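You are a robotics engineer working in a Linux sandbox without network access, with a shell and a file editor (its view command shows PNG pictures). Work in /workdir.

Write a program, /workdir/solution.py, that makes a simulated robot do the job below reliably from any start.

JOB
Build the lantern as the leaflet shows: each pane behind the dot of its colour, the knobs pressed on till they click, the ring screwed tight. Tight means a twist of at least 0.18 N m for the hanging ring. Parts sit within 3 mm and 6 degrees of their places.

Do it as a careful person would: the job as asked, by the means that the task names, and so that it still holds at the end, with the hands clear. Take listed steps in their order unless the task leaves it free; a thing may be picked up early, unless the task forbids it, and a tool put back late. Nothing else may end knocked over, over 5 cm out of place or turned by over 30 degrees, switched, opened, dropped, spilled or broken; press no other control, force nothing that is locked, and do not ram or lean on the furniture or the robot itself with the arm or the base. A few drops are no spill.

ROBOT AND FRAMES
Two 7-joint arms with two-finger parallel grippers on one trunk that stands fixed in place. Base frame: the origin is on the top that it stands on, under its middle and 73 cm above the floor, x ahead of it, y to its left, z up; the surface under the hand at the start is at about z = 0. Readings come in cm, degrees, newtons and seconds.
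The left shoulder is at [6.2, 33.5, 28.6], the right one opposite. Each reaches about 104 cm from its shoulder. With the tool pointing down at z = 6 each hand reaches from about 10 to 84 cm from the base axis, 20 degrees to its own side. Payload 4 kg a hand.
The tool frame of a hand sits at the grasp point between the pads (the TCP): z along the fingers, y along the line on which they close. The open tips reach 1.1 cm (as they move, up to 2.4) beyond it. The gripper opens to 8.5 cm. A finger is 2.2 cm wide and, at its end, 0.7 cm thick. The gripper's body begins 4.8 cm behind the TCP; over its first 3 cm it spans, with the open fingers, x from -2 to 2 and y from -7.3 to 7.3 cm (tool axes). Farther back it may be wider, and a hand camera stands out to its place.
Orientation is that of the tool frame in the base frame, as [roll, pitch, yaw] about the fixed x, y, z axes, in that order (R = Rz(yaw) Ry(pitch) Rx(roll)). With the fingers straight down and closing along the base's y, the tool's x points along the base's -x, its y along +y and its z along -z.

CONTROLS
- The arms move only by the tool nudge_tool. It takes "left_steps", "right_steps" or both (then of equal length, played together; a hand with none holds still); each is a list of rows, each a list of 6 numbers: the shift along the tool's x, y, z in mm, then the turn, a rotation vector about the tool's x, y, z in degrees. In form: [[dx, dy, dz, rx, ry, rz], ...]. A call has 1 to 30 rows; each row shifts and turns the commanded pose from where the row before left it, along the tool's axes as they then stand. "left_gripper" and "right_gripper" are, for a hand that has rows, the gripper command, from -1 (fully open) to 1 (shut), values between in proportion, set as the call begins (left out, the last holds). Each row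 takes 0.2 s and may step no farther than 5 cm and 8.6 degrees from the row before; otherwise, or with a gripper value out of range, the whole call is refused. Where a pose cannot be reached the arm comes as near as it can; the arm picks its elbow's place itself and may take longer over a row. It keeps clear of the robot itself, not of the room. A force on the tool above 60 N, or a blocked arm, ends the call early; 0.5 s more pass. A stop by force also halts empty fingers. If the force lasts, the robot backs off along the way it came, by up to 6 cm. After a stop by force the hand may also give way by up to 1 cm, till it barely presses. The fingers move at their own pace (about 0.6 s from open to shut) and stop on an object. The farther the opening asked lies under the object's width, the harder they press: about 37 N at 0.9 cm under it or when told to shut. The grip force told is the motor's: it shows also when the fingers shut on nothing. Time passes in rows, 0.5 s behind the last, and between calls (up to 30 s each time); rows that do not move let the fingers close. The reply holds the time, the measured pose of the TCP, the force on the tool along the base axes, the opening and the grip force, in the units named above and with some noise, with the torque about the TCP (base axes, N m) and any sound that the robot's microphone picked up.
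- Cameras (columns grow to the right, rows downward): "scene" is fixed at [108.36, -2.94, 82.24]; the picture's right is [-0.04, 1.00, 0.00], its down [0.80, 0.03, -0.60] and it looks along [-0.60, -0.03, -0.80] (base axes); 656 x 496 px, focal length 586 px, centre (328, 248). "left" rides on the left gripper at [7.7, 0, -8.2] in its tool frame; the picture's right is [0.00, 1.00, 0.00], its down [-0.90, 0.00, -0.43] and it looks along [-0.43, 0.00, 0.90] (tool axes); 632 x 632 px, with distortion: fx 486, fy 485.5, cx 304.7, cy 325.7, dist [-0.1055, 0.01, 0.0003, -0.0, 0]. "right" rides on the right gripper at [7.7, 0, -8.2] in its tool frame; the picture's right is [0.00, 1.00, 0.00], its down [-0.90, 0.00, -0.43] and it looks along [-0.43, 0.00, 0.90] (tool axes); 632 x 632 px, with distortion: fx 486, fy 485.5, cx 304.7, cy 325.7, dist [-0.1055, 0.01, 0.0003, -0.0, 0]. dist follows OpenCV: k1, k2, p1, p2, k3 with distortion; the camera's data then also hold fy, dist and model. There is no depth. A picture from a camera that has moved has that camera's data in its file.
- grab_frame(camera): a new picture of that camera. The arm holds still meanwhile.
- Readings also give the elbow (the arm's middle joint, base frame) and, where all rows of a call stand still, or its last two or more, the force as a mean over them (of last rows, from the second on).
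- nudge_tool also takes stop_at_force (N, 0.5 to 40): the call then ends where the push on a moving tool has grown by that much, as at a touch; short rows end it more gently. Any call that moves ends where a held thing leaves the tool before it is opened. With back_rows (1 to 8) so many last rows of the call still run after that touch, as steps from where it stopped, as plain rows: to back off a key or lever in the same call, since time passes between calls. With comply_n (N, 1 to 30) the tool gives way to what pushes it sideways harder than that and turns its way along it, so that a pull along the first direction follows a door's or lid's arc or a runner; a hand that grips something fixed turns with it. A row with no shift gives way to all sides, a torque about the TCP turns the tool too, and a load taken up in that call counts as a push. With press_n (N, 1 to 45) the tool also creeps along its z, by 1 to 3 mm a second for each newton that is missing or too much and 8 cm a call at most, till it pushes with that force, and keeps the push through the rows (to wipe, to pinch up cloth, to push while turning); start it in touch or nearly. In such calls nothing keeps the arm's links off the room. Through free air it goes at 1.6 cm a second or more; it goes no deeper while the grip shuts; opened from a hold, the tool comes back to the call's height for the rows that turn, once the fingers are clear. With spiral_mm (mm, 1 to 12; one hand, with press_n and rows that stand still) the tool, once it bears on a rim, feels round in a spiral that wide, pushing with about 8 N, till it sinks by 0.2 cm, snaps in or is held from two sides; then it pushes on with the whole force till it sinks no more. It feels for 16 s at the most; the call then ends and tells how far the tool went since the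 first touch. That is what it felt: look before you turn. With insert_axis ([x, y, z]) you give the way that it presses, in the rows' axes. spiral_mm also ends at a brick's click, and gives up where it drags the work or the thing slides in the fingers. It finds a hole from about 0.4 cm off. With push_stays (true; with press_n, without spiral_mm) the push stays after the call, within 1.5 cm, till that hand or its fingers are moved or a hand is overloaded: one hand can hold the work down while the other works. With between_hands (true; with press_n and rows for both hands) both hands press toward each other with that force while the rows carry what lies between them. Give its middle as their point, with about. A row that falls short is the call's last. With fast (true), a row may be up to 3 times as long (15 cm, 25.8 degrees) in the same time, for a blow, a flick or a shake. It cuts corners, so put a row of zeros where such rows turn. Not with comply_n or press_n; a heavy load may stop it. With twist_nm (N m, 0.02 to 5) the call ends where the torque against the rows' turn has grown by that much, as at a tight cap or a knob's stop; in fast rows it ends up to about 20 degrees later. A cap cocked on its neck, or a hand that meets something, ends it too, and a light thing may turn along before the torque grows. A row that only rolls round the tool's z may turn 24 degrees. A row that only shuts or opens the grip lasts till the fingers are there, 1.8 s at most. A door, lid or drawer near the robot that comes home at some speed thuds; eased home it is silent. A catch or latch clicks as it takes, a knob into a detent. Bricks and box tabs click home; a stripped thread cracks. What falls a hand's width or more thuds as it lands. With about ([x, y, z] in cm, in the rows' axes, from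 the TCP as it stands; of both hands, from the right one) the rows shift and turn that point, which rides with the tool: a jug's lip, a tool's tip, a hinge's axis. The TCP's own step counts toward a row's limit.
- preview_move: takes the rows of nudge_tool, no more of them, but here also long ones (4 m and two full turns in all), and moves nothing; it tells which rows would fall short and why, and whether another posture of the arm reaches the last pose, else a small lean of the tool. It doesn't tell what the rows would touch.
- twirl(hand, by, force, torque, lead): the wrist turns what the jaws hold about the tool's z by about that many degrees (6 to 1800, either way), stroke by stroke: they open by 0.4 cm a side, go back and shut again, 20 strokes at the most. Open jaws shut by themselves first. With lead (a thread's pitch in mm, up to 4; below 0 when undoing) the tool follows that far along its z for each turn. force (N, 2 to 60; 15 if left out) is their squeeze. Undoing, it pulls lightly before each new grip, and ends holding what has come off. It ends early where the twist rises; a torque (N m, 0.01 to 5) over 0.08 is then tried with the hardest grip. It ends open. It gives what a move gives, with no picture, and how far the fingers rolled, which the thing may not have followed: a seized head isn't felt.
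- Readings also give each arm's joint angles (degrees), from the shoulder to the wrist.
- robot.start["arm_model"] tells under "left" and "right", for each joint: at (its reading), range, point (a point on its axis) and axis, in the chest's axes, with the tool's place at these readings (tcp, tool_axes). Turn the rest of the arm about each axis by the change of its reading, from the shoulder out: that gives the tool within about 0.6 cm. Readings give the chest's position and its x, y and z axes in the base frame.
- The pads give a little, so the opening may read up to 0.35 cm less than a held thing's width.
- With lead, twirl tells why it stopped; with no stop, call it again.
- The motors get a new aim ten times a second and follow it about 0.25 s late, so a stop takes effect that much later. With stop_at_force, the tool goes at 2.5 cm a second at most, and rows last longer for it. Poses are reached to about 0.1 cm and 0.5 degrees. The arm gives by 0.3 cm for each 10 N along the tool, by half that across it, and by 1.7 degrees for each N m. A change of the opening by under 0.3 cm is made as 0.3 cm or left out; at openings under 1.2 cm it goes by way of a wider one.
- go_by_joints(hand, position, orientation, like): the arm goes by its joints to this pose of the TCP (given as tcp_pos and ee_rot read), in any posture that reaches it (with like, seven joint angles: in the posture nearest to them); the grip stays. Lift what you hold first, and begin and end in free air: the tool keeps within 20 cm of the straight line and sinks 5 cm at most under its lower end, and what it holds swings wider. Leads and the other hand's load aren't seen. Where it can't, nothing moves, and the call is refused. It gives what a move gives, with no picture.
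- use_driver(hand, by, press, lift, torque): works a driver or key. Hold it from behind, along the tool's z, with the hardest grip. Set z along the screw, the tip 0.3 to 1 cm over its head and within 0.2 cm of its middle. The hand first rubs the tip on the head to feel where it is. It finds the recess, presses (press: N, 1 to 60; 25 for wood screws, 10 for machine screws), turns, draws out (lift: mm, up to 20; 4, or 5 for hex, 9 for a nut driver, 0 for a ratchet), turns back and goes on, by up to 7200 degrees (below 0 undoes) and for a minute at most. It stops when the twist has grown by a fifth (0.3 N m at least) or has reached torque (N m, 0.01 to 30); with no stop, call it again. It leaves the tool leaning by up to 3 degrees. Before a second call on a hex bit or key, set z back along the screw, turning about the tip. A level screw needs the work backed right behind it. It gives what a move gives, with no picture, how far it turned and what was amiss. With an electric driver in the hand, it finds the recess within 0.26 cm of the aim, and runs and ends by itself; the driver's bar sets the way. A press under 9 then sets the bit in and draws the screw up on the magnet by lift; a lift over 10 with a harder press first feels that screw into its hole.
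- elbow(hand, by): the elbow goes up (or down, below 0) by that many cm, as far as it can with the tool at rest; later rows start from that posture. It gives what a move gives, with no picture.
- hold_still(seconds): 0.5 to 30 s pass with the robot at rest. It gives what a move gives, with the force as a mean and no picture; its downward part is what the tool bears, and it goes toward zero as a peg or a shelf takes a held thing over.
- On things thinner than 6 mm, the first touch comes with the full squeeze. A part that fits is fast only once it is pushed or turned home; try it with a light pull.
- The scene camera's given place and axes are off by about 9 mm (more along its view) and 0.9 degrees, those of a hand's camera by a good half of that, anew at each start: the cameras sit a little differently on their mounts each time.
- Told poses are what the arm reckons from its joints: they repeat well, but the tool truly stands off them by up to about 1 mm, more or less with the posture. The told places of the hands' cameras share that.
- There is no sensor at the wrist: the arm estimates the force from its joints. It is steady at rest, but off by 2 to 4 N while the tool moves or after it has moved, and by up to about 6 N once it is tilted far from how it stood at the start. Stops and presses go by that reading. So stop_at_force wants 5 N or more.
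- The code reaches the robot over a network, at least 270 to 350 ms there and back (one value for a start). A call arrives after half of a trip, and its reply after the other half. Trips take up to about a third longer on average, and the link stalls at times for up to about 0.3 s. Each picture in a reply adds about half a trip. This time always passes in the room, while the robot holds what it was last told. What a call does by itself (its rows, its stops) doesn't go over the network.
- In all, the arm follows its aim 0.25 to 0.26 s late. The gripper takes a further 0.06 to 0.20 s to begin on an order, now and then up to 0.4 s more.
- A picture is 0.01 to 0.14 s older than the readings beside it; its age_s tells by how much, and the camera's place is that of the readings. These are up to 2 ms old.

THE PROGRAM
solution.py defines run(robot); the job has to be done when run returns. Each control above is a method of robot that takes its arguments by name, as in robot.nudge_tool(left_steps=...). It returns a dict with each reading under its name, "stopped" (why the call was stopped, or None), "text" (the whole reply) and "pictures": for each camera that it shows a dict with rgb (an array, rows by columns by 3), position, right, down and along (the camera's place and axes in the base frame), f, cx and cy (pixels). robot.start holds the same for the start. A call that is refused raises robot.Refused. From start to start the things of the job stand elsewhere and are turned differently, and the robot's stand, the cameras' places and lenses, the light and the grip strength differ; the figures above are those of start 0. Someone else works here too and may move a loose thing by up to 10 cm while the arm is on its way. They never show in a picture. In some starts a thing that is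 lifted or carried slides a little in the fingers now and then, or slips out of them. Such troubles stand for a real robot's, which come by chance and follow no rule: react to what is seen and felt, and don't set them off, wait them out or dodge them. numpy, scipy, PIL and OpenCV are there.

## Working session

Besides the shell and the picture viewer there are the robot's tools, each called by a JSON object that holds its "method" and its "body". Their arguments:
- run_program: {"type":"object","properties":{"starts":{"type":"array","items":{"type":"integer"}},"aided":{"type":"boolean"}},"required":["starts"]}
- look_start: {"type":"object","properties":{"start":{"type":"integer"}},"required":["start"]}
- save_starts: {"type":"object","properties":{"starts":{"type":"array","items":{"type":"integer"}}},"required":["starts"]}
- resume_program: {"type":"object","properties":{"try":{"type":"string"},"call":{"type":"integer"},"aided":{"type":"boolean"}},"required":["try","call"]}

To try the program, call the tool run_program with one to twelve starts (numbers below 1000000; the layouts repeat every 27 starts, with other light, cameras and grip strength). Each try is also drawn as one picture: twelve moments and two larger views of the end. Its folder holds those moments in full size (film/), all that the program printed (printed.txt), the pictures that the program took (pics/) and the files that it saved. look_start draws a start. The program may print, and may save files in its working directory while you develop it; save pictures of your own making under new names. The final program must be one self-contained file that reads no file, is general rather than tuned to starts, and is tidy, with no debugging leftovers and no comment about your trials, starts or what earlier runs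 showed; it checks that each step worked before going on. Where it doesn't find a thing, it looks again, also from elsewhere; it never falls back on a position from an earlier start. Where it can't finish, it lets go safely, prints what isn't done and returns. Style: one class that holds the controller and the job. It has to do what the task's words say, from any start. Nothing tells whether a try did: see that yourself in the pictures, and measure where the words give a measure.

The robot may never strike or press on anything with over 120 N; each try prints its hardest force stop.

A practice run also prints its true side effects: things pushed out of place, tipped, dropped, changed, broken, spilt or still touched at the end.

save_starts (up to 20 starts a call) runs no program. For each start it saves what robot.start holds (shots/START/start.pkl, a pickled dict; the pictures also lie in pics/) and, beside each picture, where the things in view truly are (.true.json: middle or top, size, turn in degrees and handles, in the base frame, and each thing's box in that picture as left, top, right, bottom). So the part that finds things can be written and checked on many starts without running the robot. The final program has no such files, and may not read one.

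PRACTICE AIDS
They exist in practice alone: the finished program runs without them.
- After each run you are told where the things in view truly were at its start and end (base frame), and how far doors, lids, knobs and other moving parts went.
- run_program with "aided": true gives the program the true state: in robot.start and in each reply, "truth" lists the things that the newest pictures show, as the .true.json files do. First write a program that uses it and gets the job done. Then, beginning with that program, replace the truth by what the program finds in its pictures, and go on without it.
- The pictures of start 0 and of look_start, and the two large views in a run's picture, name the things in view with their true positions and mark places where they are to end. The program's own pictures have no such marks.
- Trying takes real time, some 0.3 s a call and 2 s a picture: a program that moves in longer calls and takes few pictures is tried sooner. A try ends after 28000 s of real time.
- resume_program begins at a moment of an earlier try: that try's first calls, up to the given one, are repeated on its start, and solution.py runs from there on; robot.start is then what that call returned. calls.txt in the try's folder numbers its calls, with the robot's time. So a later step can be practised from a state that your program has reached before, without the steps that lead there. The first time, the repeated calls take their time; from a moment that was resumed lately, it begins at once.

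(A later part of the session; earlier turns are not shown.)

```bash
cd /workdir; sed -n 1,520p src/d_job.py
```

```text
# ---------------------------------------------------------------- the job

TOUCH = 7.0
SURE = 0.5
ATTEMPTS = 14
WOUND = 140.0
SHOVE = 5.5
FINGER_TIP = grip(0.0, None, 0.0, 0.0, low=True)
LEANS = (0, 15, -15, 30, -30, 45, -45, 60, -60)
TROUBLES = (RuntimeError, ValueError, cv2.error)


class LanternBuilder:
    """Finds the parts, fits them in the leaflet's order and checks each one. A step that goes wrong
    raises RuntimeError and is begun again from a new look."""

    def __init__(self, robot):
        self.robot, self.reading = robot, robot.start
        self.arms = {hand: read_arm(robot.start, hand) for hand in HANDS}
        self.mounts = {camera: np.eye(4) for camera in (*HANDS, 'scene')}
        self.gains = {camera: np.full(3, 1 / 160, np.float32) for camera in self.mounts}
        self.hand = self.aimed = None
        self.table = SimpleNamespace(heights=np.full(GRID.shape[:2], 26.0))
        self.lookouts = []
        self.frame = None
        self.parts, self.holders = [], []
        self.loads = {}
        self.clicked = False
        self.doubts = []

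    # ------------------------------------------------------------ what is where

    @property
    def arm(self):
        return self.arms[self.hand]

    @property
    def tool(self):
        return self.tool_of(self.hand)

    @property
    def load(self):
        return self.loads.get(self.hand)

    @property
    def width(self):
        return self.reading[f'{self.hand}_grip_width']

    @property
    def joints(self):
        return np.array(self.reading[f'{self.hand}_joint angles'])

    @property
    def anchor(self):
        """The part by which the lantern is found in pictures."""
        return (self.fitted(ROOF) or [self.frame])[0]

    def tool_of(self, hand):
        pose = shift(self.reading[f'{hand}_tcp_pos'])
        pose[:3, :3] = Rotation.from_euler('xyz', self.reading[f'{hand}_ee_rot'], degrees=True).as_matrix()
        return pose

    def fitted(self, kind=None):
        """The frame and the parts that sit in it, or those of one kind."""
        things = [self.frame] * bool(self.frame) + [part for part in self.parts if part.seat]
        return [thing for thing in things if kind is None or thing.kind is kind]

    def screens(self, *but):
        """The known things as (shape, pose) pairs, among them the other hand while it holds something."""
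        for hand, load in self.loads.items():
            load.part.pose = self.tool_of(hand) @ load.hold
        things = [thing for thing in [self.frame, *self.parts] if thing and all(thing is not other for other in but)]
        return ([(thing.kind, thing.pose) for thing in things if thing.pose is not None]
                + [(HOLDER, pose) for pose in self.holders]
                + [(gripper(load.width), self.tool_of(hand)) for hand, load in self.loads.items() if hand != self.hand])

    def obstacles(self, but=None):
        """Points that cover the known things."""
        return np.vstack([np.zeros((0, 3))] + [carry(pose, thing.skin) for thing, pose in self.screens(but)])

    def lantern_top(self):
        return max((carry(thing.pose, thing.kind.corners)[:, 2].max() for thing in self.fitted()), default=PIN_TOP)

    def update_floor(self):
        """Tells the arms how high their links have to stay over each place."""
        heights, points = self.table.heights.astype(np.float32), self.obstacles()
        np.maximum.at(heights, cells(points), points[:, 2])
        for arm in self.arms.values():
            arm.floor = cv2.dilate(heights, disc(4.5)) + LINK_RADIUS

    def nearest_hands(self, point):
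        return sorted(HANDS, key=lambda hand: np.linalg.norm(self.arms[hand].shoulder - point))

    # ------------------------------------------------------------ moving

    def call(self, control, **arguments):
        try:
            self.reading = getattr(self.robot, control)(**arguments)
        except self.robot.Refused as refusal:
            raise RuntimeError(f'a move was refused: {refusal}') from refusal
        sounds = self.reading['text'].partition('heard')[2].partition('\n')[0]
        self.clicked |= 'snap' in sounds or 'click' in sounds
        return self.reading['stopped']

    def play(self, rows, **options):
        """Plays rows with the working hand; returns why they stopped early, if they did."""
        for first in range(0, len(rows), 30):
            if self.call('nudge_tool', **{f'{self.hand}_steps': rows[first:first + 30]}, **options):
                break
        return self.reading['stopped']

    def glide(self, goal, pace, **options):
        """Moves straight toward a pose, keeping track of where the hand is told to be; tells whether
        the move was stopped."""
        offset = goal[:3, 3] - self.aimed[:3, 3]
        stopped = self.play(rows_between(self.aimed, goal, pace), **options)
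        if stopped:
            goal = between(self.aimed, goal, (self.tool - self.aimed)[:3, 3] @ offset / (offset @ offset + 1e-9))
        astray = distance(goal, self.tool) > 0.4 or np.linalg.norm(difference(goal, self.tool)[1]) > 2
        self.aimed = self.tool if astray else goal
        return bool(stopped)

    def feel(self, goal, force=TOUCH, pace=0.5):
        """Moves straight toward a pose until something resists; tells whether something did."""
        return self.glide(goal, pace, stop_at_force=force)

    def move(self, goal, guarded=False):
        """Moves straight to a pose where nothing should be in the way."""
        if self.feel(goal, 10, 1.5) if guarded else self.glide(goal, 2.0):
            raise RuntimeError(f'a move was cut short: {self.reading["stopped"]}')

    def jaws(self, width):
        command = float(np.clip(1 - 2 * width / OPEN, -1, 1))
        self.play([STILL] * 3, **{f'{self.hand}_gripper': command})

    def carried(self):
        """The hand and its load as (shape, pose in the tool frame) pairs."""
        return [(gripper(self.width), np.eye(4))] + ([(self.load.part.kind, self.load.hold)] if self.load else [])

    def way_up(self, arm, tool, height, shapes):
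        """Two poses that take shapes from a tool pose up to a height: straight up as far as the arm
        goes, then in toward the shoulder. None if it cannot."""
        rise = max(0, height - min(carry(tool @ hold, thing.corners)[:, 2].min() for thing, hold in shapes))
        inward = -unit(wrist_from_shoulder(arm, tool) * [1, 1, 0])
        straight = (raised(tool, step) for step in np.linspace(rise, 0, math.ceil(rise / 2) + 1))
        pulled = (moved(tool, rise * Z + pull * inward) for pull in (0, 2, -2, 4, -4, 6, 8, 11, 14, 18, 23, 30))
        way = [next((pose for pose in poses if solve(arm, pose) is not None), None) for poses in (straight, pulled)]
        return None if way[1] is None else [tool if way[0] is None else way[0], way[1]]

    def is_clear(self, poses, shapes, points, margin):
        return all(gap(thing, pose @ hold, points) > margin and headroom(thing, pose @ hold, self.table.heights) > margin
                   for pose in poses for thing, hold in shapes)

    def route(self, goal):
        """The lowest ways up from here and from a goal between which the joints can swing freely."""
        shapes, points = self.carried(), self.obstacles(self.load and self.load.part)
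        for height in np.arange(self.lantern_top() + 3, 45, 4):
            up, down = (self.way_up(self.arm, pose, height, shapes) for pose in (self.aimed, goal))
            if up and down:
                ends = solve(self.arm, up[1]), solve(self.arm, down[1])
                swing = [forward(self.arm, joints) for joints in np.linspace(*ends, 16)]
                if (all(links_clear(self.arm, joints) for _, _, joints in swing)
                        and self.is_clear([tool for tool, _, _ in swing], shapes, points, 2.0)):
                    return up, down
        raise RuntimeError('there is no free way for the arm')

    def swing(self, goal, joints, halvings=3):
        """Goes to a pose by the joints; a swing that is refused as too wide is made in halves."""
        rotation = Rotation.from_matrix(goal[:3, :3]).as_euler('xyz', degrees=True)
        try:
            stopped = self.call('go_by_joints', hand=self.hand, position=goal[:3, 3].tolist(),
                                orientation=rotation.tolist(), like=joints.tolist())
        except RuntimeError:
            if not halvings:
                raise
            halfway = (self.joints + joints) / 2
            self.swing(forward(self.arm, halfway)[0], halfway, halvings - 1)
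            self.swing(goal, joints, halvings - 1)
        else:
            self.aimed = self.tool if stopped else goal
            if stopped:
                raise RuntimeError(f'a swing was cut short: {stopped}')

    def travel(self, goal, width=None):
        """Takes the hand over everything to a pose; width is the opening with which it comes down."""
        up, down = self.route(goal)
        for pose in up:
            if distance(self.tool, pose) > 0.5:
                self.move(pose)
        self.swing(down[1], solve(self.arm, down[1]))
        if width is not None:
            self.jaws(width)
        for pose in (down[0], goal):
            if distance(self.tool, pose) > 0.5:
                self.move(pose, guarded=True)

    def park(self):
        side = np.sign(self.arm.shoulder[1])
        place = self.arm.shoulder * [1, 1, 0] + 33 * heading(42 * side) + 40 * Z
        self.travel(pose_of(place, heading(42 * side - 90), -Z))

    def use(self, hand):
        """Makes this the working hand. The other one goes out of its way, unless it holds something."""
        if self.hand not in (hand, None) and not self.load:
            self.park()
        if self.hand != hand:
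            self.hand = hand
            self.aimed = self.tool

    # ------------------------------------------------------------ looking

    def look(self, camera=None):
        camera = camera or self.hand
        picture = self.robot.grab_frame(camera=camera)['pictures'][camera]
        colour = table_colour(picture['rgb'])
        if colour is not None:
            self.gains[camera] = TABLE_TINT / colour
        told = pose_of(picture['position'], np.array(picture['down'], float), picture['along'])
        return SimpleNamespace(
            name=camera, rgb=picture['rgb'], gain=self.gains[camera], told=told, camera=told @ self.mounts[camera],
            focus=np.array([picture['f'], picture.get('fy', picture['f'])]), maps={},
            centre=np.array([picture['cx'], picture['cy']]), distortion=picture.get('dist', [0] * 5),
            screens=[(gripper(self.width).front, self.tool)] if camera == self.hand else [])

    def shown(self, thing, tool):
        """The share of a thing that the hand's camera would see with the tool at a pose."""
        camera, points = tool @ CAMERA_MOUNT, carry(thing.pose, [point for _, point in thing.kind.core])
        rays, local = np.linspace(camera[:3, 3], points, 30), carry(inverse(camera), points)
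        hidden = np.abs(local[:, :2]).max(axis=1) > 0.62 * local[:, 2]
        hidden |= np.any(rays[..., 2] < self.table.heights[cells(rays)] - 2, axis=0)
        riders = [(gripper(self.width).front, np.eye(4))] + self.carried()[1:]
        others = self.screens(thing, self.load and self.load.part)
        for screen, pose in others + [(rider, tool @ hold) for rider, hold in riders]:
            hidden |= behind(screen.body, carry(inverse(pose), camera[:3, 3]), carry(inverse(pose), points))
        return 1 - hidden.mean()

    def look_at(self, target, span, slope=75, sides=(), part=None):
        """A picture of a point from about this far and this steeply, if possible looking toward one of
        sides and with nothing in front of the part that is there."""
        options, points = [], self.obstacles(self.load and self.load.part)
        for pitch, yaw in itertools.product((slope, slope - 15, slope + 15), range(0, 360, 20)):
            along = math.cos(math.radians(pitch)) * heading(yaw) - math.sin(math.radians(pitch)) * Z
            tool = pose_of(target - span * along, heading(yaw), along) @ inverse(CAMERA_MOUNT)
            cost = strain(self.arm, tool)
            if cost < math.inf and self.is_clear([tool], self.carried(), points, 2.5):
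                swing = np.abs(solve(self.arm, tool) - self.joints).max()
                detour = min((angle(heading(yaw), heading(side)) + swing / 8 for side in sides), default=swing)
                hidden = 1 - self.shown(part, tool) if part else 0
                options.append((cost + abs(pitch - slope) / 20 + detour / 90 + 3 * hidden, tool))
        if not options:
            return []
        self.travel(min(options, key=lambda option: option[0])[1])
        return [self.look()]

    def look_round(self, target, span, slope, sides, part=None):
        """Pictures of a point from several sides, counted from the shoulder's."""
        return [view for side in sides
                for view in self.look_at(target, span, slope, [bearing(target - self.arm.shoulder) + side], part)]

    def look_over_table(self):
        """Pictures of the whole table from above."""
        views = []
        for point in sorted(self.lookouts, key=lambda p: (self.nearest_hands(p)[0] != self.hand, abs(p[1]), p[0])):
            self.use(self.nearest_hands(point)[0])
            views += self.look_at(point, 46, 85)
        return views

    def calibrate(self):
        """Finds how the working hand's camera sits on its mount, from pictures of the frame."""
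        for _ in range(3):
            middle = self.frame.pose[:3, 3] + 7 * Z
            views = (self.look_round(middle, 28, 85, (120,)) + self.look_round(middle, 36, 55, (60, 0, -60))
                     + self.look_round(middle, 27, 70, (-120, 180)))
            found = [(view, *self.sight_frame(view)) for view in views]
            found = [(view, pose) for view, pose, quality in found if quality > SURE]
            if len(found) < 4:
                self.find_frame(self.look_over_table())
                continue
            base = levelled(found[-1][1], 0)
            matches = [match_edges(view, FRAME, pose, 0.1, []) for view, pose in found]

            def errors(values):
                mount, pose = shift(values[:3]) @ turn(values[3:6]), moved(base, values[6:9], values[9:])
                return [misfit(match, pose, match.view.told @ mount) for match in matches]

            values = np.zeros(12)
            for scale in (50, 10, 3, 1.5):
                values = robust_fit(lambda v: np.concatenate(errors(v)), np.concatenate([m.weight for m in matches]),
                                    values, (0.6, 0.6, 0.6, 0.6, 0.6, 0.6, 2, 2, 0.03, 0.1, 0.1, 5), scale)
            self.frame.pose = levelled(moved(base, values[6:9], values[9:]), 0)
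            if all(np.average(np.abs(e), weights=m.weight) < 2.0 for e, m in zip(errors(values), matches)):
                self.mounts[self.hand] = shift(values[:3]) @ turn(values[3:6])
                return views
        raise RuntimeError(f'the {self.hand} camera could not be calibrated')

    def sight_frame(self, view):
        """The frame's pose as a single picture of a camera that may sit askew shows it."""
        grid = window(self.frame.pose[:3, 3], 15) if self.frame else GRID
        poses = guesses(layers([view], grid, []), grid, FRAME, self.table.top[cells(grid)], (0.0,))[:3]
        pose, quality = max((fit([view], FRAME, pose, (1, 1, 1, 1, 1, 5), []) for pose in poses),
                            key=lambda found: found[1], default=(None, 0.0))
        return (nearest_alike(FRAME, pose, self.frame.pose) if self.frame and quality else pose), quality

    def find_frame(self, views):
        self.frame = None
        pose, quality = max(map(self.sight_frame, views), key=lambda found: found[1], default=(None, 0.0))
        if quality < SURE:
            raise RuntimeError('the frame is nowhere to be seen')
        self.frame = SimpleNamespace(kind=FRAME, pose=levelled(pose, 0), seat=None, sure=True)

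    def spot(self, part, views, grid):
        """Looks for a loose part in pictures; tells whether it shows."""
        region = (self.table.top & (self.table.heights < 2))[cells(grid)]
        fallen = part.tries > 0
        pose, quality = detect(views, part.kind, grid, region, self.screens(part), fallen) if views else (None, 0.0)
        part.sure = quality > SURE
        if part.sure:
            part.pose = pose
            self.holders += [pose] * (part.kind.holder is HOLDER and tilt(pose) < 5 and pose[2, 3] < BOARD + 0.4)
        return part.sure

    def survey(self):
        """Maps the table, calibrates both hand cameras and finds the frame and the parts."""
        self.update_floor()
        for hand in HANDS:
            self.use(hand)
        self.park()
        views = [self.look('scene')]
        self.table.top = chart(views, []).top
        lattice = [np.array([x, y, 0.0]) for x in range(20, 90, 20) for y in range(-50, 50, 20)]
        self.lookouts = [point for point in lattice if self.table.top[cells(point)]]
        views += self.look_over_table()
        self.find_frame(views[1:])
        self.table = chart(views, self.screens())
        self.update_floor()
        for hand in (self.hand, OTHER[self.hand]):
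            self.use(hand)
            self.calibrate()
        for view in views:
            view.camera = view.told @ self.mounts[view.name]
        self.holders = []
        self.parts = [SimpleNamespace(kind=place.kind, pose=None, sure=False, origin=None, goal=None, seat=None,
                                      tries=0, tried=[]) for place in SEATS]
        for part in sorted(self.parts, key=lambda part: -len(part.kind.skin)):
            self.spot(part, views[1:], GRID)
        self.table = chart(views, self.screens())

    def search(self, part):
        """Finds a loose part: round its last place, then anywhere on the table."""
        if part.pose is not None:
            point = part.pose[:3, 3] * [1, 1, 0] + 3 * Z
            self.use(self.nearest_hands(point)[0])
            if self.spot(part, self.look_round(point, 32, 70, (0, 100, -100)), window(point, 20)):
                return
        if not self.spot(part, self.look_over_table(), GRID):
            raise RuntimeError('it is nowhere to be seen')

    def track(self, views):
        """Finds the lantern in pictures, also if it has been moved; tells whether it shows."""
        anchor, slack = self.anchor, (1, 1, 0.1, 0.15, 0.15, 5)
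        height = anchor.seat.pose[2, 3] if anchor.seat else 0.0
        pose, quality = fit(views, anchor.kind, levelled(anchor.pose, height), slack, self.screens(anchor), reach=0.5)
        if quality < SURE:
            grid = window(anchor.pose[:3, 3], 25)
            screens = [(self.load.part.kind, self.load.part.pose)] if self.load else []
            region = np.linalg.norm((grid - anchor.pose[:3, 3])[..., :2], axis=-1) < 13
            for guess in guesses(layers(views, grid, screens), grid, anchor.kind, region, (height,))[:4]:
                guess = nearest_alike(anchor.kind, guess, anchor.pose)
                motion = guess @ inverse(anchor.pose)
                along = screens + [(thing.kind, motion @ thing.pose) for thing in self.fitted() if thing is not anchor]
                guess = fit(views, anchor.kind, guess, slack, along)[0]
                found = guess, agreement(views, anchor.kind, guess, along, doubt=60)
                pose, quality = max((pose, quality), found, key=lambda f: f[1])
        self.frame.sure = quality > 0.35
        if self.frame.sure:
            motion = pose @ inverse(anchor.pose)
            for thing in self.fitted():
                thing.pose = motion @ thing.pose
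        return self.frame.sure

    def find_lantern(self):
        for side in (0, 90, -90, 180):
            if self.track(self.look_round(self.frame.pose[:3, 3] + 10 * Z, 42, 75, (side,)) or [self.look()]):
                return
        raise RuntimeError('the lantern is nowhere to be seen')

    def holding(self):
        return bool(self.load) and self.width > self.load.width - 0.18

    def check_hold(self, view):
        """Measures how the load sits in the fingers, which may have let it slide or swing."""
        part, tool = self.load.part, self.tool
        if not self.holding():
            raise RuntimeError('it has slipped out of the fingers')
        screens = self.screens(part)
        pads = tool @ shift((finger_reach(self.load.width) - 0.8) * Z)
        across, _, along = 0.05 + 0.4 * np.abs(tool[2, :3])
        firm = fit([view], part.kind, part.pose, (0.002, 0.04, 0.002, 0.25, 0.01, 0.5), screens, pads, 0.2)
        slid = fit([view], part.kind, firm[0], (across, 0.02, along, 0.1, 2, 0.3), screens, pads)
        has_slid = slid[1] > max(firm[1] + 0.1, 0.55) and distance(slid[0], firm[0]) > 0.3
        pose, quality = slid if has_slid else firm
        if quality > 0.3:
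            self.load.hold = inverse(tool) @ pose

    # ------------------------------------------------------------ planning

    def closings(self, part, way):
        """The nearly level lines along which the fingers may close on a part."""
        if way.closing is not None:
            lines = [sign * part.pose[:3, :3] @ way.closing for sign in (1, -1)]
        elif stands(part.pose):
            lines = [unit(np.cross(part.pose[:3, 2], heading(yaw))) for yaw in range(0, 360, 15)]
        else:
            lines = [sign * unit(np.cross(part.pose[:3, 2], Z)) for sign in (1, -1)]
        return [line for line in lines if abs(line[2]) < 0.5]

    def lowered(self, part, way, tool):
        """A grasp with the tips kept above the table, or None if the pads then miss the part."""
        lowest = carry(part.pose, part.kind.corners)[:, 2].min()
        tool = raised(tool, max(0.0, lowest + 0.03 - carry(tool, gripper(way.width).tips)[:, 2].min()))
        contacts = carry(inverse(tool) @ part.pose, way.height * Z + np.outer([-0.4, 0.4], way.width * way.closing))
        on_pads = contacts[:, 2].max() < finger_reach(way.width) - 0.08 and np.abs(contacts[:, 0]).max() < 0.8
        return tool if on_pads else None

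    def grasps(self, part):
        """Ways to hold a part as it lies: (cost, grip, tool pose), the plainest first."""
        upright, axis, found = stands(part.pose), part.pose[:3, 2], []
        for rank, way in enumerate(part.kind.grips):
            if way.lying and upright:
                continue
            asides = (0, 0.55, -0.55, 0.7, -0.7) if way.low else (0, 0.4, -0.4, 0.75, -0.75)
            slants = (0, 25, -25) if way.closing is None and not upright else (0,)
            for closing, lean, slant in itertools.product(self.closings(part, way), LEANS, slants):
                at = moved(pose_of(carry(part.pose, way.height * Z), closing, -axis if upright else -Z), 0, slant * axis)
                oddness = 0.5 * rank + abs(lean) / (12 if way.low else 30) + abs(slant) / 12
                for aside, cover in itertools.product(asides, {way.cover} if way.low else {way.cover, 0.25}):
                    tool = at @ turn(Y, lean) @ shift([-aside, 0, cover - finger_reach(way.width)])
                    tool = self.lowered(part, way, tool) if way.low else tool
                    if tool is not None:
                        found.append((oddness + abs(aside) + 0.5 * (cover < way.cover), way, tool))
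        return sorted(found, key=lambda grasp: grasp[0])

    def pick_cost(self, arm, part, way, tool, points):
        """How awkward it is to take a part with the tool at a pose; infinite if that cannot be done."""
        tips = carry(tool, gripper(way.width).tips)
        lowest = carry(part.pose, part.kind.corners)[:, 2].min()
        above = carry(inverse(part.pose), tips)[:, 2] if stands(part.pose) else tips[:, 2] - lowest
        if not way.low and above.min() < 0.05 or headroom(gripper(way.width), tool, self.table.heights) < -0.15:
            return math.inf
        wide = gripper(way.width + 1.6)
        room = min(gap(wide, pose, points) for pose in (tool, backed(tool, 2.5), backed(tool, 5), raised(tool, 4)))
        if room < 0.25 or gap(gripper(way.width + 0.4), tool, carry(part.pose, part.kind.skin)) < 0:
            return math.inf
        cost = max(strain(arm, pose) for pose in (tool, backed(tool, 5), raised(tool, 4)))
        if cost < math.inf:
            shapes = [(wide, np.eye(4)), (part.kind, inverse(tool) @ part.pose)]
            up = self.way_up(arm, tool, self.lantern_top() + 3, shapes)
            if not up or not self.is_clear([between(*up, share) for share in (0.25, 0.5, 0.75)], shapes, points, 0.8):
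                return math.inf
        for old_way, old in part.tried:
            if old_way is way and abs(tool[:3, 1] @ old[:3, 1]) > 0.8:
                cost += 1.0 + 0.7 * (angle(tool[:3, 2], old[:3, 2]) < 10)
        return cost + float(ramp(room, 2.0, 0.0))

    def stances(self, part, hold, way, goal):
        """The poses in which a held part may be put on a goal. The tool leans only so far, and leaves the
        top free for a hand that is to take over."""
        place, lean = self.place_of(goal), angle(hold[2, :3], -Z)
        if not stands(place):
            return [place] * (goal.onward is None or lean > 81)
        if way.closing is Z or goal.host and lean > (8 if part.kind is RING else 50):
            return []
        if part.kind.symmetry and goal.host is FRAME or part.kind in PANES.values():
            return [place @ turn(Z, yaw) for yaw in range(0, 360, part.kind.symmetry)]
        return [place @ turn(Z, yaw - bearing(hold[1, :3])) for yaw in np.arange(0, 360, 22.5)]

    def placing(self, arm, part, hold, way, goals):
        """The best of the goals for a held part: (cost, goal, part's pose), or None."""
        points, wide, best = self.obstacles(part), gripper(way.width + 0.7), None
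        leeway = 0.12 if self.load else 0.0
        for goal in goals:
            for pose in self.stances(part, hold, way, goal):
                tool = raised(pose, way.early * bool(goal.host)) @ inverse(hold)
                height = headroom(gripper(way.width), tool, self.table.heights)
                if height < -0.3 - leeway:
                    continue
                room = min(gap(wide, at, points) for at in (tool, raised(tool, 2), raised(tool, 5), backed(tool, 3)))
                cost = goal.toll + ramp(room, 1.5, 0.0) + ramp(height, 0.0, -0.3) + ((180 - tilt(tool)) / 70) ** 2
                if room > 0.08 - leeway and cost < (best[0] if best else math.inf):
                    hover = raised(pose @ inverse(hold), self.hover_height(goal))
                    cost += max(strain(arm, at) for at in (tool, hover, backed(tool, 3)))
                    if cost < math.inf and goal.host and part.kind is RING:
                        cost += abs(arm.spin * solve(arm, tool)[6] + WOUND) / 60
                    if cost < (best[0] if best else math.inf):
                        best = cost, goal, pose
        return best

    def place_of(self, goal):
        """The base-frame pose of a seat in the lantern, or of a spot on the table."""
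        if goal.host is None:
            return goal.pose
        host = self.fitted(goal.host)[0]
        return host.pose @ (inverse(host.seat.pose) if host.seat else np.eye(4)) @ goal.pose

    def hover_height(self, goal):
        return max(goal.depth + 2, self.lantern_top() + 1.2 - goal.pose[2, 3]) if goal.host else 5.0

    def plan(self, part, goals, hand):
        """The plainest way for a hand to take a part so that it can be put on one of the goals, or None."""
        arm, points, placings, best = self.arms[hand], self.obstacles(part), {}, None
        for cost, way, tool in self.grasps(part):
            if best and cost > max(best.plain, best.cost - 0.6):
                break
            hold = inverse(tool) @ part.pose
            key = id(way), (hold[:3, 0 if part.kind.symmetry or not stands(goals[0].pose) else 2:].round(1) + 0).tobytes()
            off_axis = part.kind is RING and goals[0].host and abs(hold[0, 3]) > 0.1
            if placings.get(key, True) is None or off_axis or not self.stances(part, hold, way, goals[0]):
                continue
```

```bash
cd /workdir; sed -n 520,1021p src/d_job.py
```

```text
                continue
            plain, cost = cost, cost + self.pick_cost(arm, part, way, tool, points)
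            if cost < (best.cost if best else math.inf):
                if key not in placings:
                    placings[key] = self.placing(arm, part, hold, way, goals)
                if placings[key] and cost + placings[key][0] < (best.cost if best else math.inf):
                    best = SimpleNamespace(plain=plain, cost=cost + placings[key][0], hand=hand, way=way, hold=hold,
                                           goals=goals, pose=part.pose)
        return best

    def choose(self, part, seats):
        """A plan that takes a part to a seat, or else to the other hand or onto its foot, or else lays it
        within easier reach; or None. A plan that has failed three times gives way to the next."""
        hands, kind, lies = self.nearest_hands(part.pose[:3, 3]), part.kind, not stands(part.pose)
        options = [(seats, hand) for hand in hands]
        if lies and kind in PASSED_ON:
            options += [(self.meetings(hand, part), hand) for hand in hands]
        elif kind not in PANES.values():
            options += [(self.free_spots(hand, kind, part.pose, True), hand) for hand in hands]
        if lies:
            options += [(self.free_spots(hand, kind, part.pose, False), hand) for hand in hands]
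        poses = [part.pose] + [part.pose @ UPSIDE_DOWN] * (lies and kind in PANES.values())
        worn_out = len(part.tried) // 3
        for goals, hand in options:
            plans = [plan for part.pose in poses if (plan := goals and self.plan(part, goals, hand))]
            if plans and not worn_out:
                return min(plans, key=lambda plan: plan.cost)
            worn_out -= bool(plans)
        return None

    def meetings(self, giver, part):
        """Goals in free air, best low over bare table, where a hand can hold a part out to the other one."""
        taker, way, points = self.arms[OTHER[giver]], part.kind.grips[0], self.obstacles(part)
        grasp = shift([0, 0, finger_reach(way.width) - way.cover]) @ turn(Y, 180) @ shift(-way.height * Z)
        hand, goals = [(gripper(way.width + 1.6), np.eye(4))], []
        for x, y, z, yaw in itertools.product((35, 47, 59), (-14, 0, 14), (13, 22, 31), (60, 90, 120)):
            side, point = heading(yaw * np.sign(taker.shoulder[1])), np.array([x, y, z], float)
            pose = pose_of(point, Z, 1.1 * side + Z) @ shift(-way.height * Z)
            giving = pose_of(pose[:3, 3], pose[:3, 0], -pose[:3, 1])
            toll, spin = min((strain(taker, pose @ turn(Z, spin) @ inverse(grasp)), spin) for spin in (0, 180))
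            onward = grasp @ turn(Z, spin)
            tools = [backed(tool, length) for tool in (pose @ inverse(onward), giving) for length in (0, 8)]
            if toll < math.inf and self.is_clear(tools, hand, points, 2.5) and self.is_clear(
                    [pose], [(part.kind, np.eye(4))], points, 2.5):
                toll += strain(taker, backed(tools[0], 5)) + z / 30 + 0.4 * (not self.table.bare[cells(point)])
                ease = min(strain(self.arms[giver], giving @ turn(Z, roll)) for roll in (0, 180))
                goals += [(toll + ease, seat(None, part.kind, pose @ turn(Z, half), toll=toll, onward=onward @ turn(Z, half)))
                          for half in (0, 180)]
        return [goal for cost, goal in sorted(goals, key=lambda found: found[0])[:12] if cost < math.inf]

    def ways_out(self, part):
        """The directions in which a part is free to slide, first those that lead to open table in easy reach."""
        points, found = self.obstacles(part), []
        for along in map(heading, range(0, 360, 15)):
            path = [moved(part.pose, step * along) for step in np.linspace(0, SHOVE, 5)]
            rooms = [min(gap(part.kind, pose, points), headroom(part.kind, pose, self.table.heights)) for pose in path]
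            corners = carry(path[-1], part.kind.corners)
            if min(rooms) > rooms[0] - 0.25 and self.table.top[cells(corners + 3 * along)].all():
                room = np.linalg.norm(points[:, None, :2] - corners[:, :2], axis=-1).min()
                reach = min(np.linalg.norm((corners.mean(axis=0) - arm.shoulder)[:2]) for arm in self.arms.values())
                found.append((0.2 * abs(reach - 50) - min(room, 7), along))
        return [along for _, along in sorted(found, key=lambda way: way[0])]

    def pushers(self, part, along):
        """The ways to set the shut fingers behind a part and push it: (cost, hand, tool pose)."""
        points, corners, found = self.obstacles(part), carry(part.pose, part.kind.corners), []
        middle = corners.mean(axis=0)
        start = middle - (1.8 + np.max((middle - corners) @ along)) * along
        for hand, yaw, lean in itertools.product(HANDS, range(0, 360, 45), (0, 20, -20, 40, -40)):
            tool = backed(pose_of(start, heading(bearing(along) + yaw), -Z) @ turn(Y, lean), finger_reach(0))
            tool = raised(tool, corners[:, 2].min() + 0.12 - carry(tool, gripper(0).tips)[:, 2].min())
            path = [moved(tool, step * along) for step in np.linspace(0, SHOVE + 1.8, 4)]
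            if min(gap(gripper(0), pose, points) for pose in path) > 0.3:
                cost = self.pick_cost(self.arms[hand], part, FINGER_TIP, tool, points) + strain(self.arms[hand], path[-1])
                found += [(cost + abs(lean) / 30 + 0.5 * bool(yaw % 180), hand, tool)] * (cost < math.inf)
        return found

    def free_spots(self, hand, kind, origin, upright):
        """Goals on bare table within easy reach of a hand: for a part to stand, or to lie as it did at
        its origin, but turned so that the hand can come at it aslant from its top."""
        free, arm, points = self.table.bare.copy(), self.arms[hand], self.obstacles()
        free[cells(points)] = False
        free[(GRID[..., 0] < 18) | (np.abs(GRID[..., 1]) > 50)] = False
        room = ndimage.distance_transform_edt(free) * CELL
        reach = np.linalg.norm(GRID[..., :2] - arm.shoulder[:2], axis=-1)
        size = np.linalg.norm(np.ptp(kind.corners, axis=0)[:2 if upright else 3]) / 2
        merit = np.minimum(room, size + 7) - 0.2 * np.abs(reach - 52) - 100 * (room < size + 1)
        merit -= 0.05 * np.linalg.norm(GRID - origin[:3, 3], axis=-1)

        def awkwardness(pose):
            top = heading(bearing(pose[:3, 2]))
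            tool = pose_of(pose[:3, 3] + 3 * Z, np.cross(Z, top), -top - Z)
            return min(strain(arm, tool) + 3 * ramp(gap(gripper(4), tool, points), 1.5, 0), 3)

        goals = []
        for _ in range(7 if upright else 3):
            point = GRID[np.unravel_index(np.argmax(merit), merit.shape)]
            if merit.max() < -50:
                break
            merit[np.linalg.norm(GRID - point, axis=-1) < 10] = -200
            for pose in [np.eye(4)] if upright else spun(origin, 360, 30):
                corners = carry(pose, kind.corners)
                pose = moved(pose, point - [*corners.mean(axis=0)[:2], corners[:, 2].min()])
                goals.append(seat(None, kind, pose, toll=0.05 * len(goals) if upright else awkwardness(pose)))
        return goals

    # ------------------------------------------------------------ handling

    def refine(self, part, views):
        """Corrects a loose part's pose from pictures, the last of which has to show it still there."""
        if views:
            pose, quality = fit_at_rest(views, part.kind, part.pose, self.screens(part))
            latest = agreement(views[-1:], part.kind, pose, with_holder(part.kind, pose, self.screens(part)), 0.2)
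            if min(quality, latest) < 0.4 or distance(pose, part.pose) > 1.5:
                part.sure = False
                raise RuntimeError('it is not where it was seen before')
            part.pose = nearest_alike(part.kind, pose, part.pose)
        return part.pose

    def take(self, part, plan):
        """Grasps a part after two more looks at it, and lifts it."""
        part.pose, tool = plan.pose, plan.pose @ inverse(plan.hold)
        part.tried.append((plan.way, tool))
        self.use(plan.hand)
        self.jaws(OPEN)
        across = [bearing(sign * tool[:3, 1]) for sign in (1, -1)]
        middle = carry(part.pose, part.kind.corners.mean(axis=0))
        views = self.look_at(middle, 30, (55, 65, 75)[part.tries % 3], across, part)
        self.travel(backed(self.refine(part, views) @ inverse(plan.hold), 5), width=plan.way.width + 1.6)
        part.origin = self.refine(part, views + [self.look()])
        self.clasp(part, plan.way, part.pose, plan.hold)
        self.move(moved(self.aimed, 3 * (part.pose[:3, 2] if stands(part.pose) else Z)), guarded=True)

    def clasp(self, part, way, pose, hold):
        """Takes hold of a part at a pose, from close by."""
        tool = pose @ inverse(hold)
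        self.move(backed(tool, 2.5), guarded=True)
        if trouble := self.grasp(way, tool):
            self.jaws(way.width + 1.6)
            self.move(backed(self.aimed, 3))
            raise RuntimeError(trouble)
        hold = inverse(self.tool) @ pose
        hold[1, 3] -= carry(hold, way.height * Z)[1]
        self.loads[self.hand] = SimpleNamespace(part=part, hold=hold, way=way, width=self.width)

    def grasp(self, way, tool):
        """Brings the fingers round a part and shuts them; returns what went wrong, if anything did."""
        if self.feel(tool) or way.low and self.feel(raised(tool, -0.6), pace=0.1):
            if (tool[:3, 3] - self.tool[:3, 3]) @ tool[:3, 2] > 0.3:
                return 'the fingers met something'
            self.move(raised(self.aimed, 0.03 + finger_reach(way.width) - finger_reach(self.width)))
        self.jaws(way.width - 1.0)
        return None if max(way.width - 0.5, 0.12) < self.width < way.width + 0.35 else 'the fingers missed it'

    def shove(self, part):
        """Pushes a part that cannot be grasped where it lies a little way, with the shut finger tips."""
        part.sure, part.tried = False, []
        if part.kind.holder and stands(part.pose):
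            raise RuntimeError('it cannot be grasped')
        for along in self.ways_out(part):
            if pushers := self.pushers(part, along):
                _, hand, tool = min(pushers, key=lambda pusher: pusher[0])
                self.use(hand)
                self.travel(backed(tool, 2.5), width=0)
                if self.feel(tool, pace=0.25):
                    self.move(raised(self.aimed, 0.15))
                self.feel(moved(self.aimed, (SHOVE + 1.8) * along), 9)
                self.move(moved(self.aimed, 3 * Z - along))
                part.pose = moved(part.pose, SHOVE * along)
                return
        raise RuntimeError('it can neither be grasped nor pushed')

    def release(self, retreat=3):
        """Opens the fingers a little and draws the hand back."""
        load = self.loads.pop(self.hand)
        load.part.pose = self.tool @ load.hold
        self.jaws(max(load.width + 0.7, 1.3))
        self.move(backed(self.aimed, retreat))

    def best_place(self, goals):
        """The goal that suits the load best, and the load's pose there."""
        best = self.placing(self.arm, self.load.part, self.load.hold, self.load.way, goals)
        if not best:
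            raise RuntimeError('no place for it can be reached')
        return best[1:]

    def hand_over(self, goals):
        """Holds the load out in the air, where the other hand takes it by its top."""
        part, giver = self.load.part, self.hand
        goal, pose = self.best_place(goals)
        self.travel(pose @ inverse(self.load.hold))
        self.check_hold(self.look())
        way, pose = part.kind.grips[0], self.tool @ self.load.hold
        self.use(OTHER[giver])
        self.travel(backed(pose @ inverse(goal.onward), 5), width=way.width + 1.6)
        seen, quality = fit([self.look()], part.kind, pose, (0.1, 0.1, 0.1, 1, 1, 1), self.screens(part), reach=0.5)
        self.clasp(part, way, seen if quality > 0.4 else pose, goal.onward)
        self.use(giver)
        self.release(8)
        self.use(OTHER[giver])

    def set_down(self, goals):
        """Puts the load on a spot of the table."""
        part = self.load.part
        (goal, pose), part.goal = self.best_place(goals), None
        self.travel(raised(pose @ inverse(self.load.hold), goal.depth + 1))
        self.check_hold(self.look())
        tool = pose @ inverse(self.load.hold)
        self.move(raised(tool, goal.depth + 0.3), guarded=True)
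        self.slide_on(goal, tool)
        self.release()
        part.pose = pose

    def lookout(self, hover):
        """A pose near one over the lantern from which the camera sees the lantern past the load."""
        poses = [moved(hover, height * Z - back * hover[:3, 0] * [1, 1, 0])
                 for height in (4, 9, 14) for back in (6, 3, 9, 0, -1.5, -3, 1.5)]
        return max([pose for pose in poses if strain(self.arm, pose) < math.inf] + [hover],
                   key=lambda pose: min(self.shown(self.anchor, pose), 0.3))

    def aim(self, goals):
        """Brings the load just over one of the seats; returns the tool's pose on that seat."""
        part = self.load.part
        for _ in range(4):
            goal, pose = self.best_place(goals)
            part.goal, self.clicked = goal, False
            spin, before = inverse(self.place_of(goal)) @ pose, self.frame.pose
            hover = raised(pose @ inverse(self.load.hold), self.hover_height(goal))
            views = []
            self.travel(self.lookout(hover))
            for height in (goal.depth + 1.0, goal.depth + 0.3):
                views.append(self.look())
                self.check_hold(views[-1])
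                if not self.track(views):
                    self.find_lantern()
                    break
                if distance(before, self.frame.pose) > 1.5 or angle(before[:3, 0], self.frame.pose[:3, 0]) > 5:
                    break
                tool = self.place_of(goal) @ spin @ inverse(self.load.hold)
                if len(views) == 1:
                    self.move(raised(tool, self.hover_height(goal)), guarded=True)
                self.move(raised(tool, height), guarded=True)
            else:
                return tool
        raise RuntimeError('the lantern does not stay put')

    def slide_on(self, goal, tool):
        """Lowers the load onto its seat, feeling round if it lands on a rim; returns how far it stays above it."""
        end = goal.host and self.load.way.early or -0.4
        self.feel(raised(tool, end), pace=0.25 if goal.depth < 5 else 0.45)
        if (self.tool - tool)[2, 3] > min(goal.caught, goal.depth - 0.13) and self.holding():
            self.press(8, spiral_mm=3)
            self.aimed = self.tool
            self.feel(raised(self.aimed, (tool - self.aimed)[2, 3] + end), pace=0.25)
        if not self.holding():
            raise RuntimeError('it has slipped out of the fingers')
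        return (self.tool - tool)[2, 3]

    def press(self, force, rows=(STILL,) * 5, **options):
        """Presses straight down with a force while rows play; returns why they stopped early, if they did."""
        return self.play(list(rows), press_n=force, insert_axis=(-self.tool[2, :3]).tolist(), **options)

    def lift_off(self):
        """Takes the hand up from what it has pressed on, which lets it find its commanded pose again."""
        self.play(rows_between(self.tool, raised(self.tool, 5), 2.0))
        self.aimed = self.tool

    # ------------------------------------------------------------ fastening

    def push_home(self, part, forces):
        """Presses on a part's top with the shut finger tips, harder and harder until it clicks."""
        top, points = carry(part.pose, part.kind.corners[:, 2].max() * Z), self.obstacles(part)
        options, travel = [], max(0.0, (part.pose - self.place_of(part.goal))[2, 3]) + 0.4
        for hand, yaw, lean in itertools.product(HANDS, range(0, 360, 30), (0, 10, -10, 20, -20)):
            tool = backed(pose_of(top, heading(yaw), -Z) @ turn(Y, lean), finger_reach(0))
            room = gap(gripper(0), raised(tool, -travel), points)
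            if room > 0.1:
                cost = max(strain(self.arms[hand], raised(tool, height)) for height in (0, 6)) + abs(lean) / 15
                swing = angle(tool[:3, 0], self.tool[:3, 0]) / 200 if hand == self.hand else 1.5
                options.append((cost + swing + float(ramp(room, 1.5, 0.0)), hand, tool))
        cost, hand, tool = min(options, key=lambda option: option[0], default=(math.inf, None, None))
        if cost == math.inf:
            raise RuntimeError('its top cannot be reached')
        self.use(hand)
        self.travel(raised(tool, 2), width=0)
        self.feel(raised(tool, -travel), pace=0.25)
        for force in forces:
            self.press_straight(force)
        self.lift_off()

    def press_straight(self, force):
        """Presses down until something clicks. The arm bends under the load, so the hand steps aside from
        whatever pushes it sideways."""
        rows = [STILL] * 4
        for _ in range(5):
            if not self.clicked:
                self.press(force, rows)
                aside = heading(bearing(self.reading[f'{self.hand}_ft_force'])) @ self.tool[:3, :3]
                rows = [(1.5 * aside).tolist() + STILL[3:]] + [STILL] * 3

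    def twist_borne(self):
        """Turns the ring on by small steps; returns by how much the torque drops when the jaws let it go."""
        def torque():
            self.call('hold_still', seconds=0.5)
            return self.reading[f'{self.hand}_wrist_torque'][2]

        self.jaws(4.0)
        slack = torque()
        self.jaws(0)
        for _ in range(6):
            self.press(6, rolls(2.5, 2.5))
            if (loaded := torque()) > slack + 0.36:
                break
        self.jaws(4.0)
        return loaded - torque()

    def screw_tight(self):
        """Screws the held ring down, half a turn at a time, until it bears the twist asked for."""
        load, level = self.loads.pop(self.hand), self.tool[2, 3]
        self.press(6, rolls(WOUND - self.arm.spin * self.joints[6], 6), twist_nm=0.8)
        for _ in range(30):
            if self.arm.spin * self.joints[6] > WOUND - 20:
                level -= 0.05
                self.jaws(4.0)
                self.play([[0, 0, -10 * max(0.0, level - 0.6 - self.tool[2, 3]), 0, 0, 0]] + rolls(-180, 15))
            self.jaws(0)
            if self.width < 0.3:
                self.jaws(4.0)
                self.lift_off()
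                raise RuntimeError('it has not caught the thread')
            stopped = self.press(6, rolls(WOUND - self.arm.spin * self.joints[6], 6.5), twist_nm=0.4)
            if stopped and self.twist_borne() > 0.24 and self.twist_borne() > 0.24:
                break
        else:
            self.doubts.append('the ring did not get tight')
        load.part.pose = self.tool @ load.hold
        self.jaws(4.0)
        self.lift_off()

    def sits(self, part, views):
        """Finds a part on or over its seat, if it shows there; tells whether it sits right. It takes more
        than one picture to tell how high it is."""
        self.track(views or [self.look()])
        place = shift(self.place_of(part.goal)[:3, 3]) @ turn(Z, bearing(part.pose[:3, 0]))
        heights = np.arange(0, part.goal.depth + 0.3, 0.6) if len(views) > 1 else [0]
        slack = (0.3, 0.3, 0.5, 5, 5, 5) if len(views) > 1 else (0.2, 0.2, 0.05, 2, 2, 3)
        pose, quality = max((fit(views, part.kind, raised(place, height), slack, self.screens(part), reach=0.4)
                             for height in heights if views), key=lambda found: found[1], default=(None, 0.0))
        part.sure = quality > 0.35
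        if part.sure:
            part.pose = pose
        return part.sure and distance(pose, place) < 0.35 and tilt(pose) < 6

    def inspect(self, part):
        """Looks from several sides whether a part sits on its seat."""
        top = self.place_of(part.goal)[:3, 3] + part.kind.corners[:, 2].max() * Z
        return self.sits(part, self.look_round(top, 27, 50, (60, -60), part))

    def secure(self, part, felt_home):
        """Checks a part that was let go on its seat, and presses it home where that is needed."""
        sits = felt_home and self.sits(part, [self.look()]) or self.inspect(part)
        if part.sure and part.kind is KNOB:
            for _ in range(2):
                if not self.clicked:
                    self.push_home(part, (24, 34, 44))
                    sits = self.clicked or self.inspect(part)
            self.doubts += ['a knob did not click'] * (sits and not self.clicked)
        elif part.sure and not sits and part.kind in (CANDLE, *PANES.values()):
            self.push_home(part, (18,))
            sits = self.inspect(part)
        place = self.place_of(part.goal)
        if not sits and part.sure and part.kind in (CANDLE, KNOB, RING) and distance(part.pose, place) < 0.6:
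            self.doubts.append(f'the {part.kind.name} may not be quite home')
        elif not sits:
            part.goal = None
            raise RuntimeError('it does not sit right')
        part.seat, part.pose = part.goal, levelled(part.pose, place[2, 3])
        if not part.kind.symmetry:
            part.pose = nearest_alike(part.kind, part.pose, place)

    # ------------------------------------------------------------ the steps

    def deliver(self, part, seats):
        """Takes a part to one of the seats and lets it go there, or moves it so that the next try can;
        tells whether it was felt to go all the way down."""
        if not part.sure:
            self.search(part)
        plan = len(part.tried) < 6 and self.choose(part, seats)
        if not plan:
            self.shove(part)
            return False
        self.take(part, plan)
        if plan.goals[0].onward is not None:
            self.hand_over(plan.goals)
        elif plan.goals is not seats:
            self.set_down(plan.goals)
            part.tried = []
            return False
        for aside in (0, 0, 0.5, -0.5, 0.9, -0.9) if part.kind in PANES.values() else (0, 0, 0, 0):
            tool = self.aim(seats)
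            if aside:
                tool = moved(tool, aside * self.place_of(part.goal)[:3, 0])
                self.move(moved(self.aimed, (tool - self.aimed)[:3, 3] * [1, 1, 0]), guarded=True)
            short = self.slide_on(part.goal, tool)
            if short < part.goal.caught:
                if part.kind is RING:
                    self.screw_tight()
                else:
                    self.release()
                return short < 0.35 or part.kind in (KNOB, RING)
            self.move(raised(self.aimed, 2))
        raise RuntimeError('it does not go onto its seat')

    def install(self, part, step):
        """One try at fitting a part; one that was last over its seat is looked for there."""
        self.update_floor()
        if not self.frame.sure:
            self.find_lantern()
        felt_home = not part.goal and self.deliver(part, self.seats_for(part, step))
        if part.goal:
            self.secure(part, felt_home)

    def refuges(self, part):
        """Where a held part may be put down: where it came from, in an empty holder or on a free spot."""
        kind, loose = part.kind, [other.pose for other in self.parts if other is not part and other.pose is not None]
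        if kind.holder is HOLDER:
            upright = [seat(None, kind, pose, toll=0.3) for pose in self.holders
                       if all(distance(pose, other) > 2 for other in loose)]
        else:
            upright = self.free_spots(self.hand, kind, part.origin, True)
        lying = [] if stands(part.origin) else self.free_spots(self.hand, kind, part.origin, False)
        return [seat(None, kind, part.origin)] + upright + lying

    def lay_aside(self):
        """Lowers the load as it is held until it touches the table at a free spot."""
        part = self.load.part
        for spot in self.free_spots(self.hand, part.kind, shift(part.pose[:3, 3]) @ turn(X, 90), False):
            tool = moved(self.aimed, (spot.pose - part.pose)[:3, 3] * [1, 1, 0])
            if strain(self.arm, tool) < math.inf:
                return self.travel(tool)

    def let_go(self):
        """Leaves the fingers empty: a part that is still in them is put back, or on a free spot."""
        for hand in list(self.loads):
            self.use(hand)
            part = self.load.part
            for _ in range(2):
                if self.holding():
                    self.attempt(part.kind.name, self.set_down, self.refuges(part))
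            if self.holding():
                self.attempt(part.kind.name, self.lay_aside)
                self.feel(raised(self.aimed, -60), pace=1.0)
                part.sure, part.goal = False, None
                self.release()
            elif self.load:
                part.pose, part.sure = self.tool @ self.loads.pop(hand).hold, False
                if part.goal and np.linalg.norm((part.pose - self.place_of(part.goal))[:2, 3]) > 2.5:
                    part.goal = None

    def seats_for(self, part, step):
        taken = [id(other.goal) for other in self.parts if other is not part]
        return [place for place in SEATS if place.step == step and place.kind is part.kind and id(place) not in taken]

    def turn_of(self, part):
        """The order within a step: parts that lie go first, then the nearest; troublesome ones wait."""
        if part.pose is None:
            return True, part.tries // 3, True, math.inf
        reach = min(np.linalg.norm(arm.shoulder - part.pose[:3, 3]) for arm in self.arms.values())
        return not part.goal, part.tries // 3, stands(part.pose), reach

    def attempt(self, subject, action, *arguments):
        """Carries out an action; tells whether it ran to its end, and prints why if it did not."""
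        try:
            action(*arguments)
        except TROUBLES as trouble:
            print(f'{subject}: {trouble}')
            return False
        return True

    def build(self):
        """Fits the parts step by step, as far as that can be done."""
        for step in sorted({place.step for place in SEATS}):
            while waiting := [part for part in self.parts if not part.seat and self.seats_for(part, step)]:
                part = min(waiting, key=self.turn_of)
                part.tries += 1
                if part.tries > ATTEMPTS:
                    return
                if not self.attempt(part.kind.name, self.install, part, step):
                    self.attempt('letting go', self.let_go)

    def run(self):
        if any(self.attempt('survey', self.survey) for _ in range(3)):
            self.build()
        self.attempt('standing back', self.park)
        missing = [part.kind.name for part in self.parts if not part.seat] if self.parts else ['all parts']
        for doubt in self.doubts:
            print(f'Not sure: {doubt}.')
        print(f'Not fitted: {", ".join(missing)}.' if missing else 'All parts are fitted.')


def run(robot):
    LanternBuilder(robot).run()
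```

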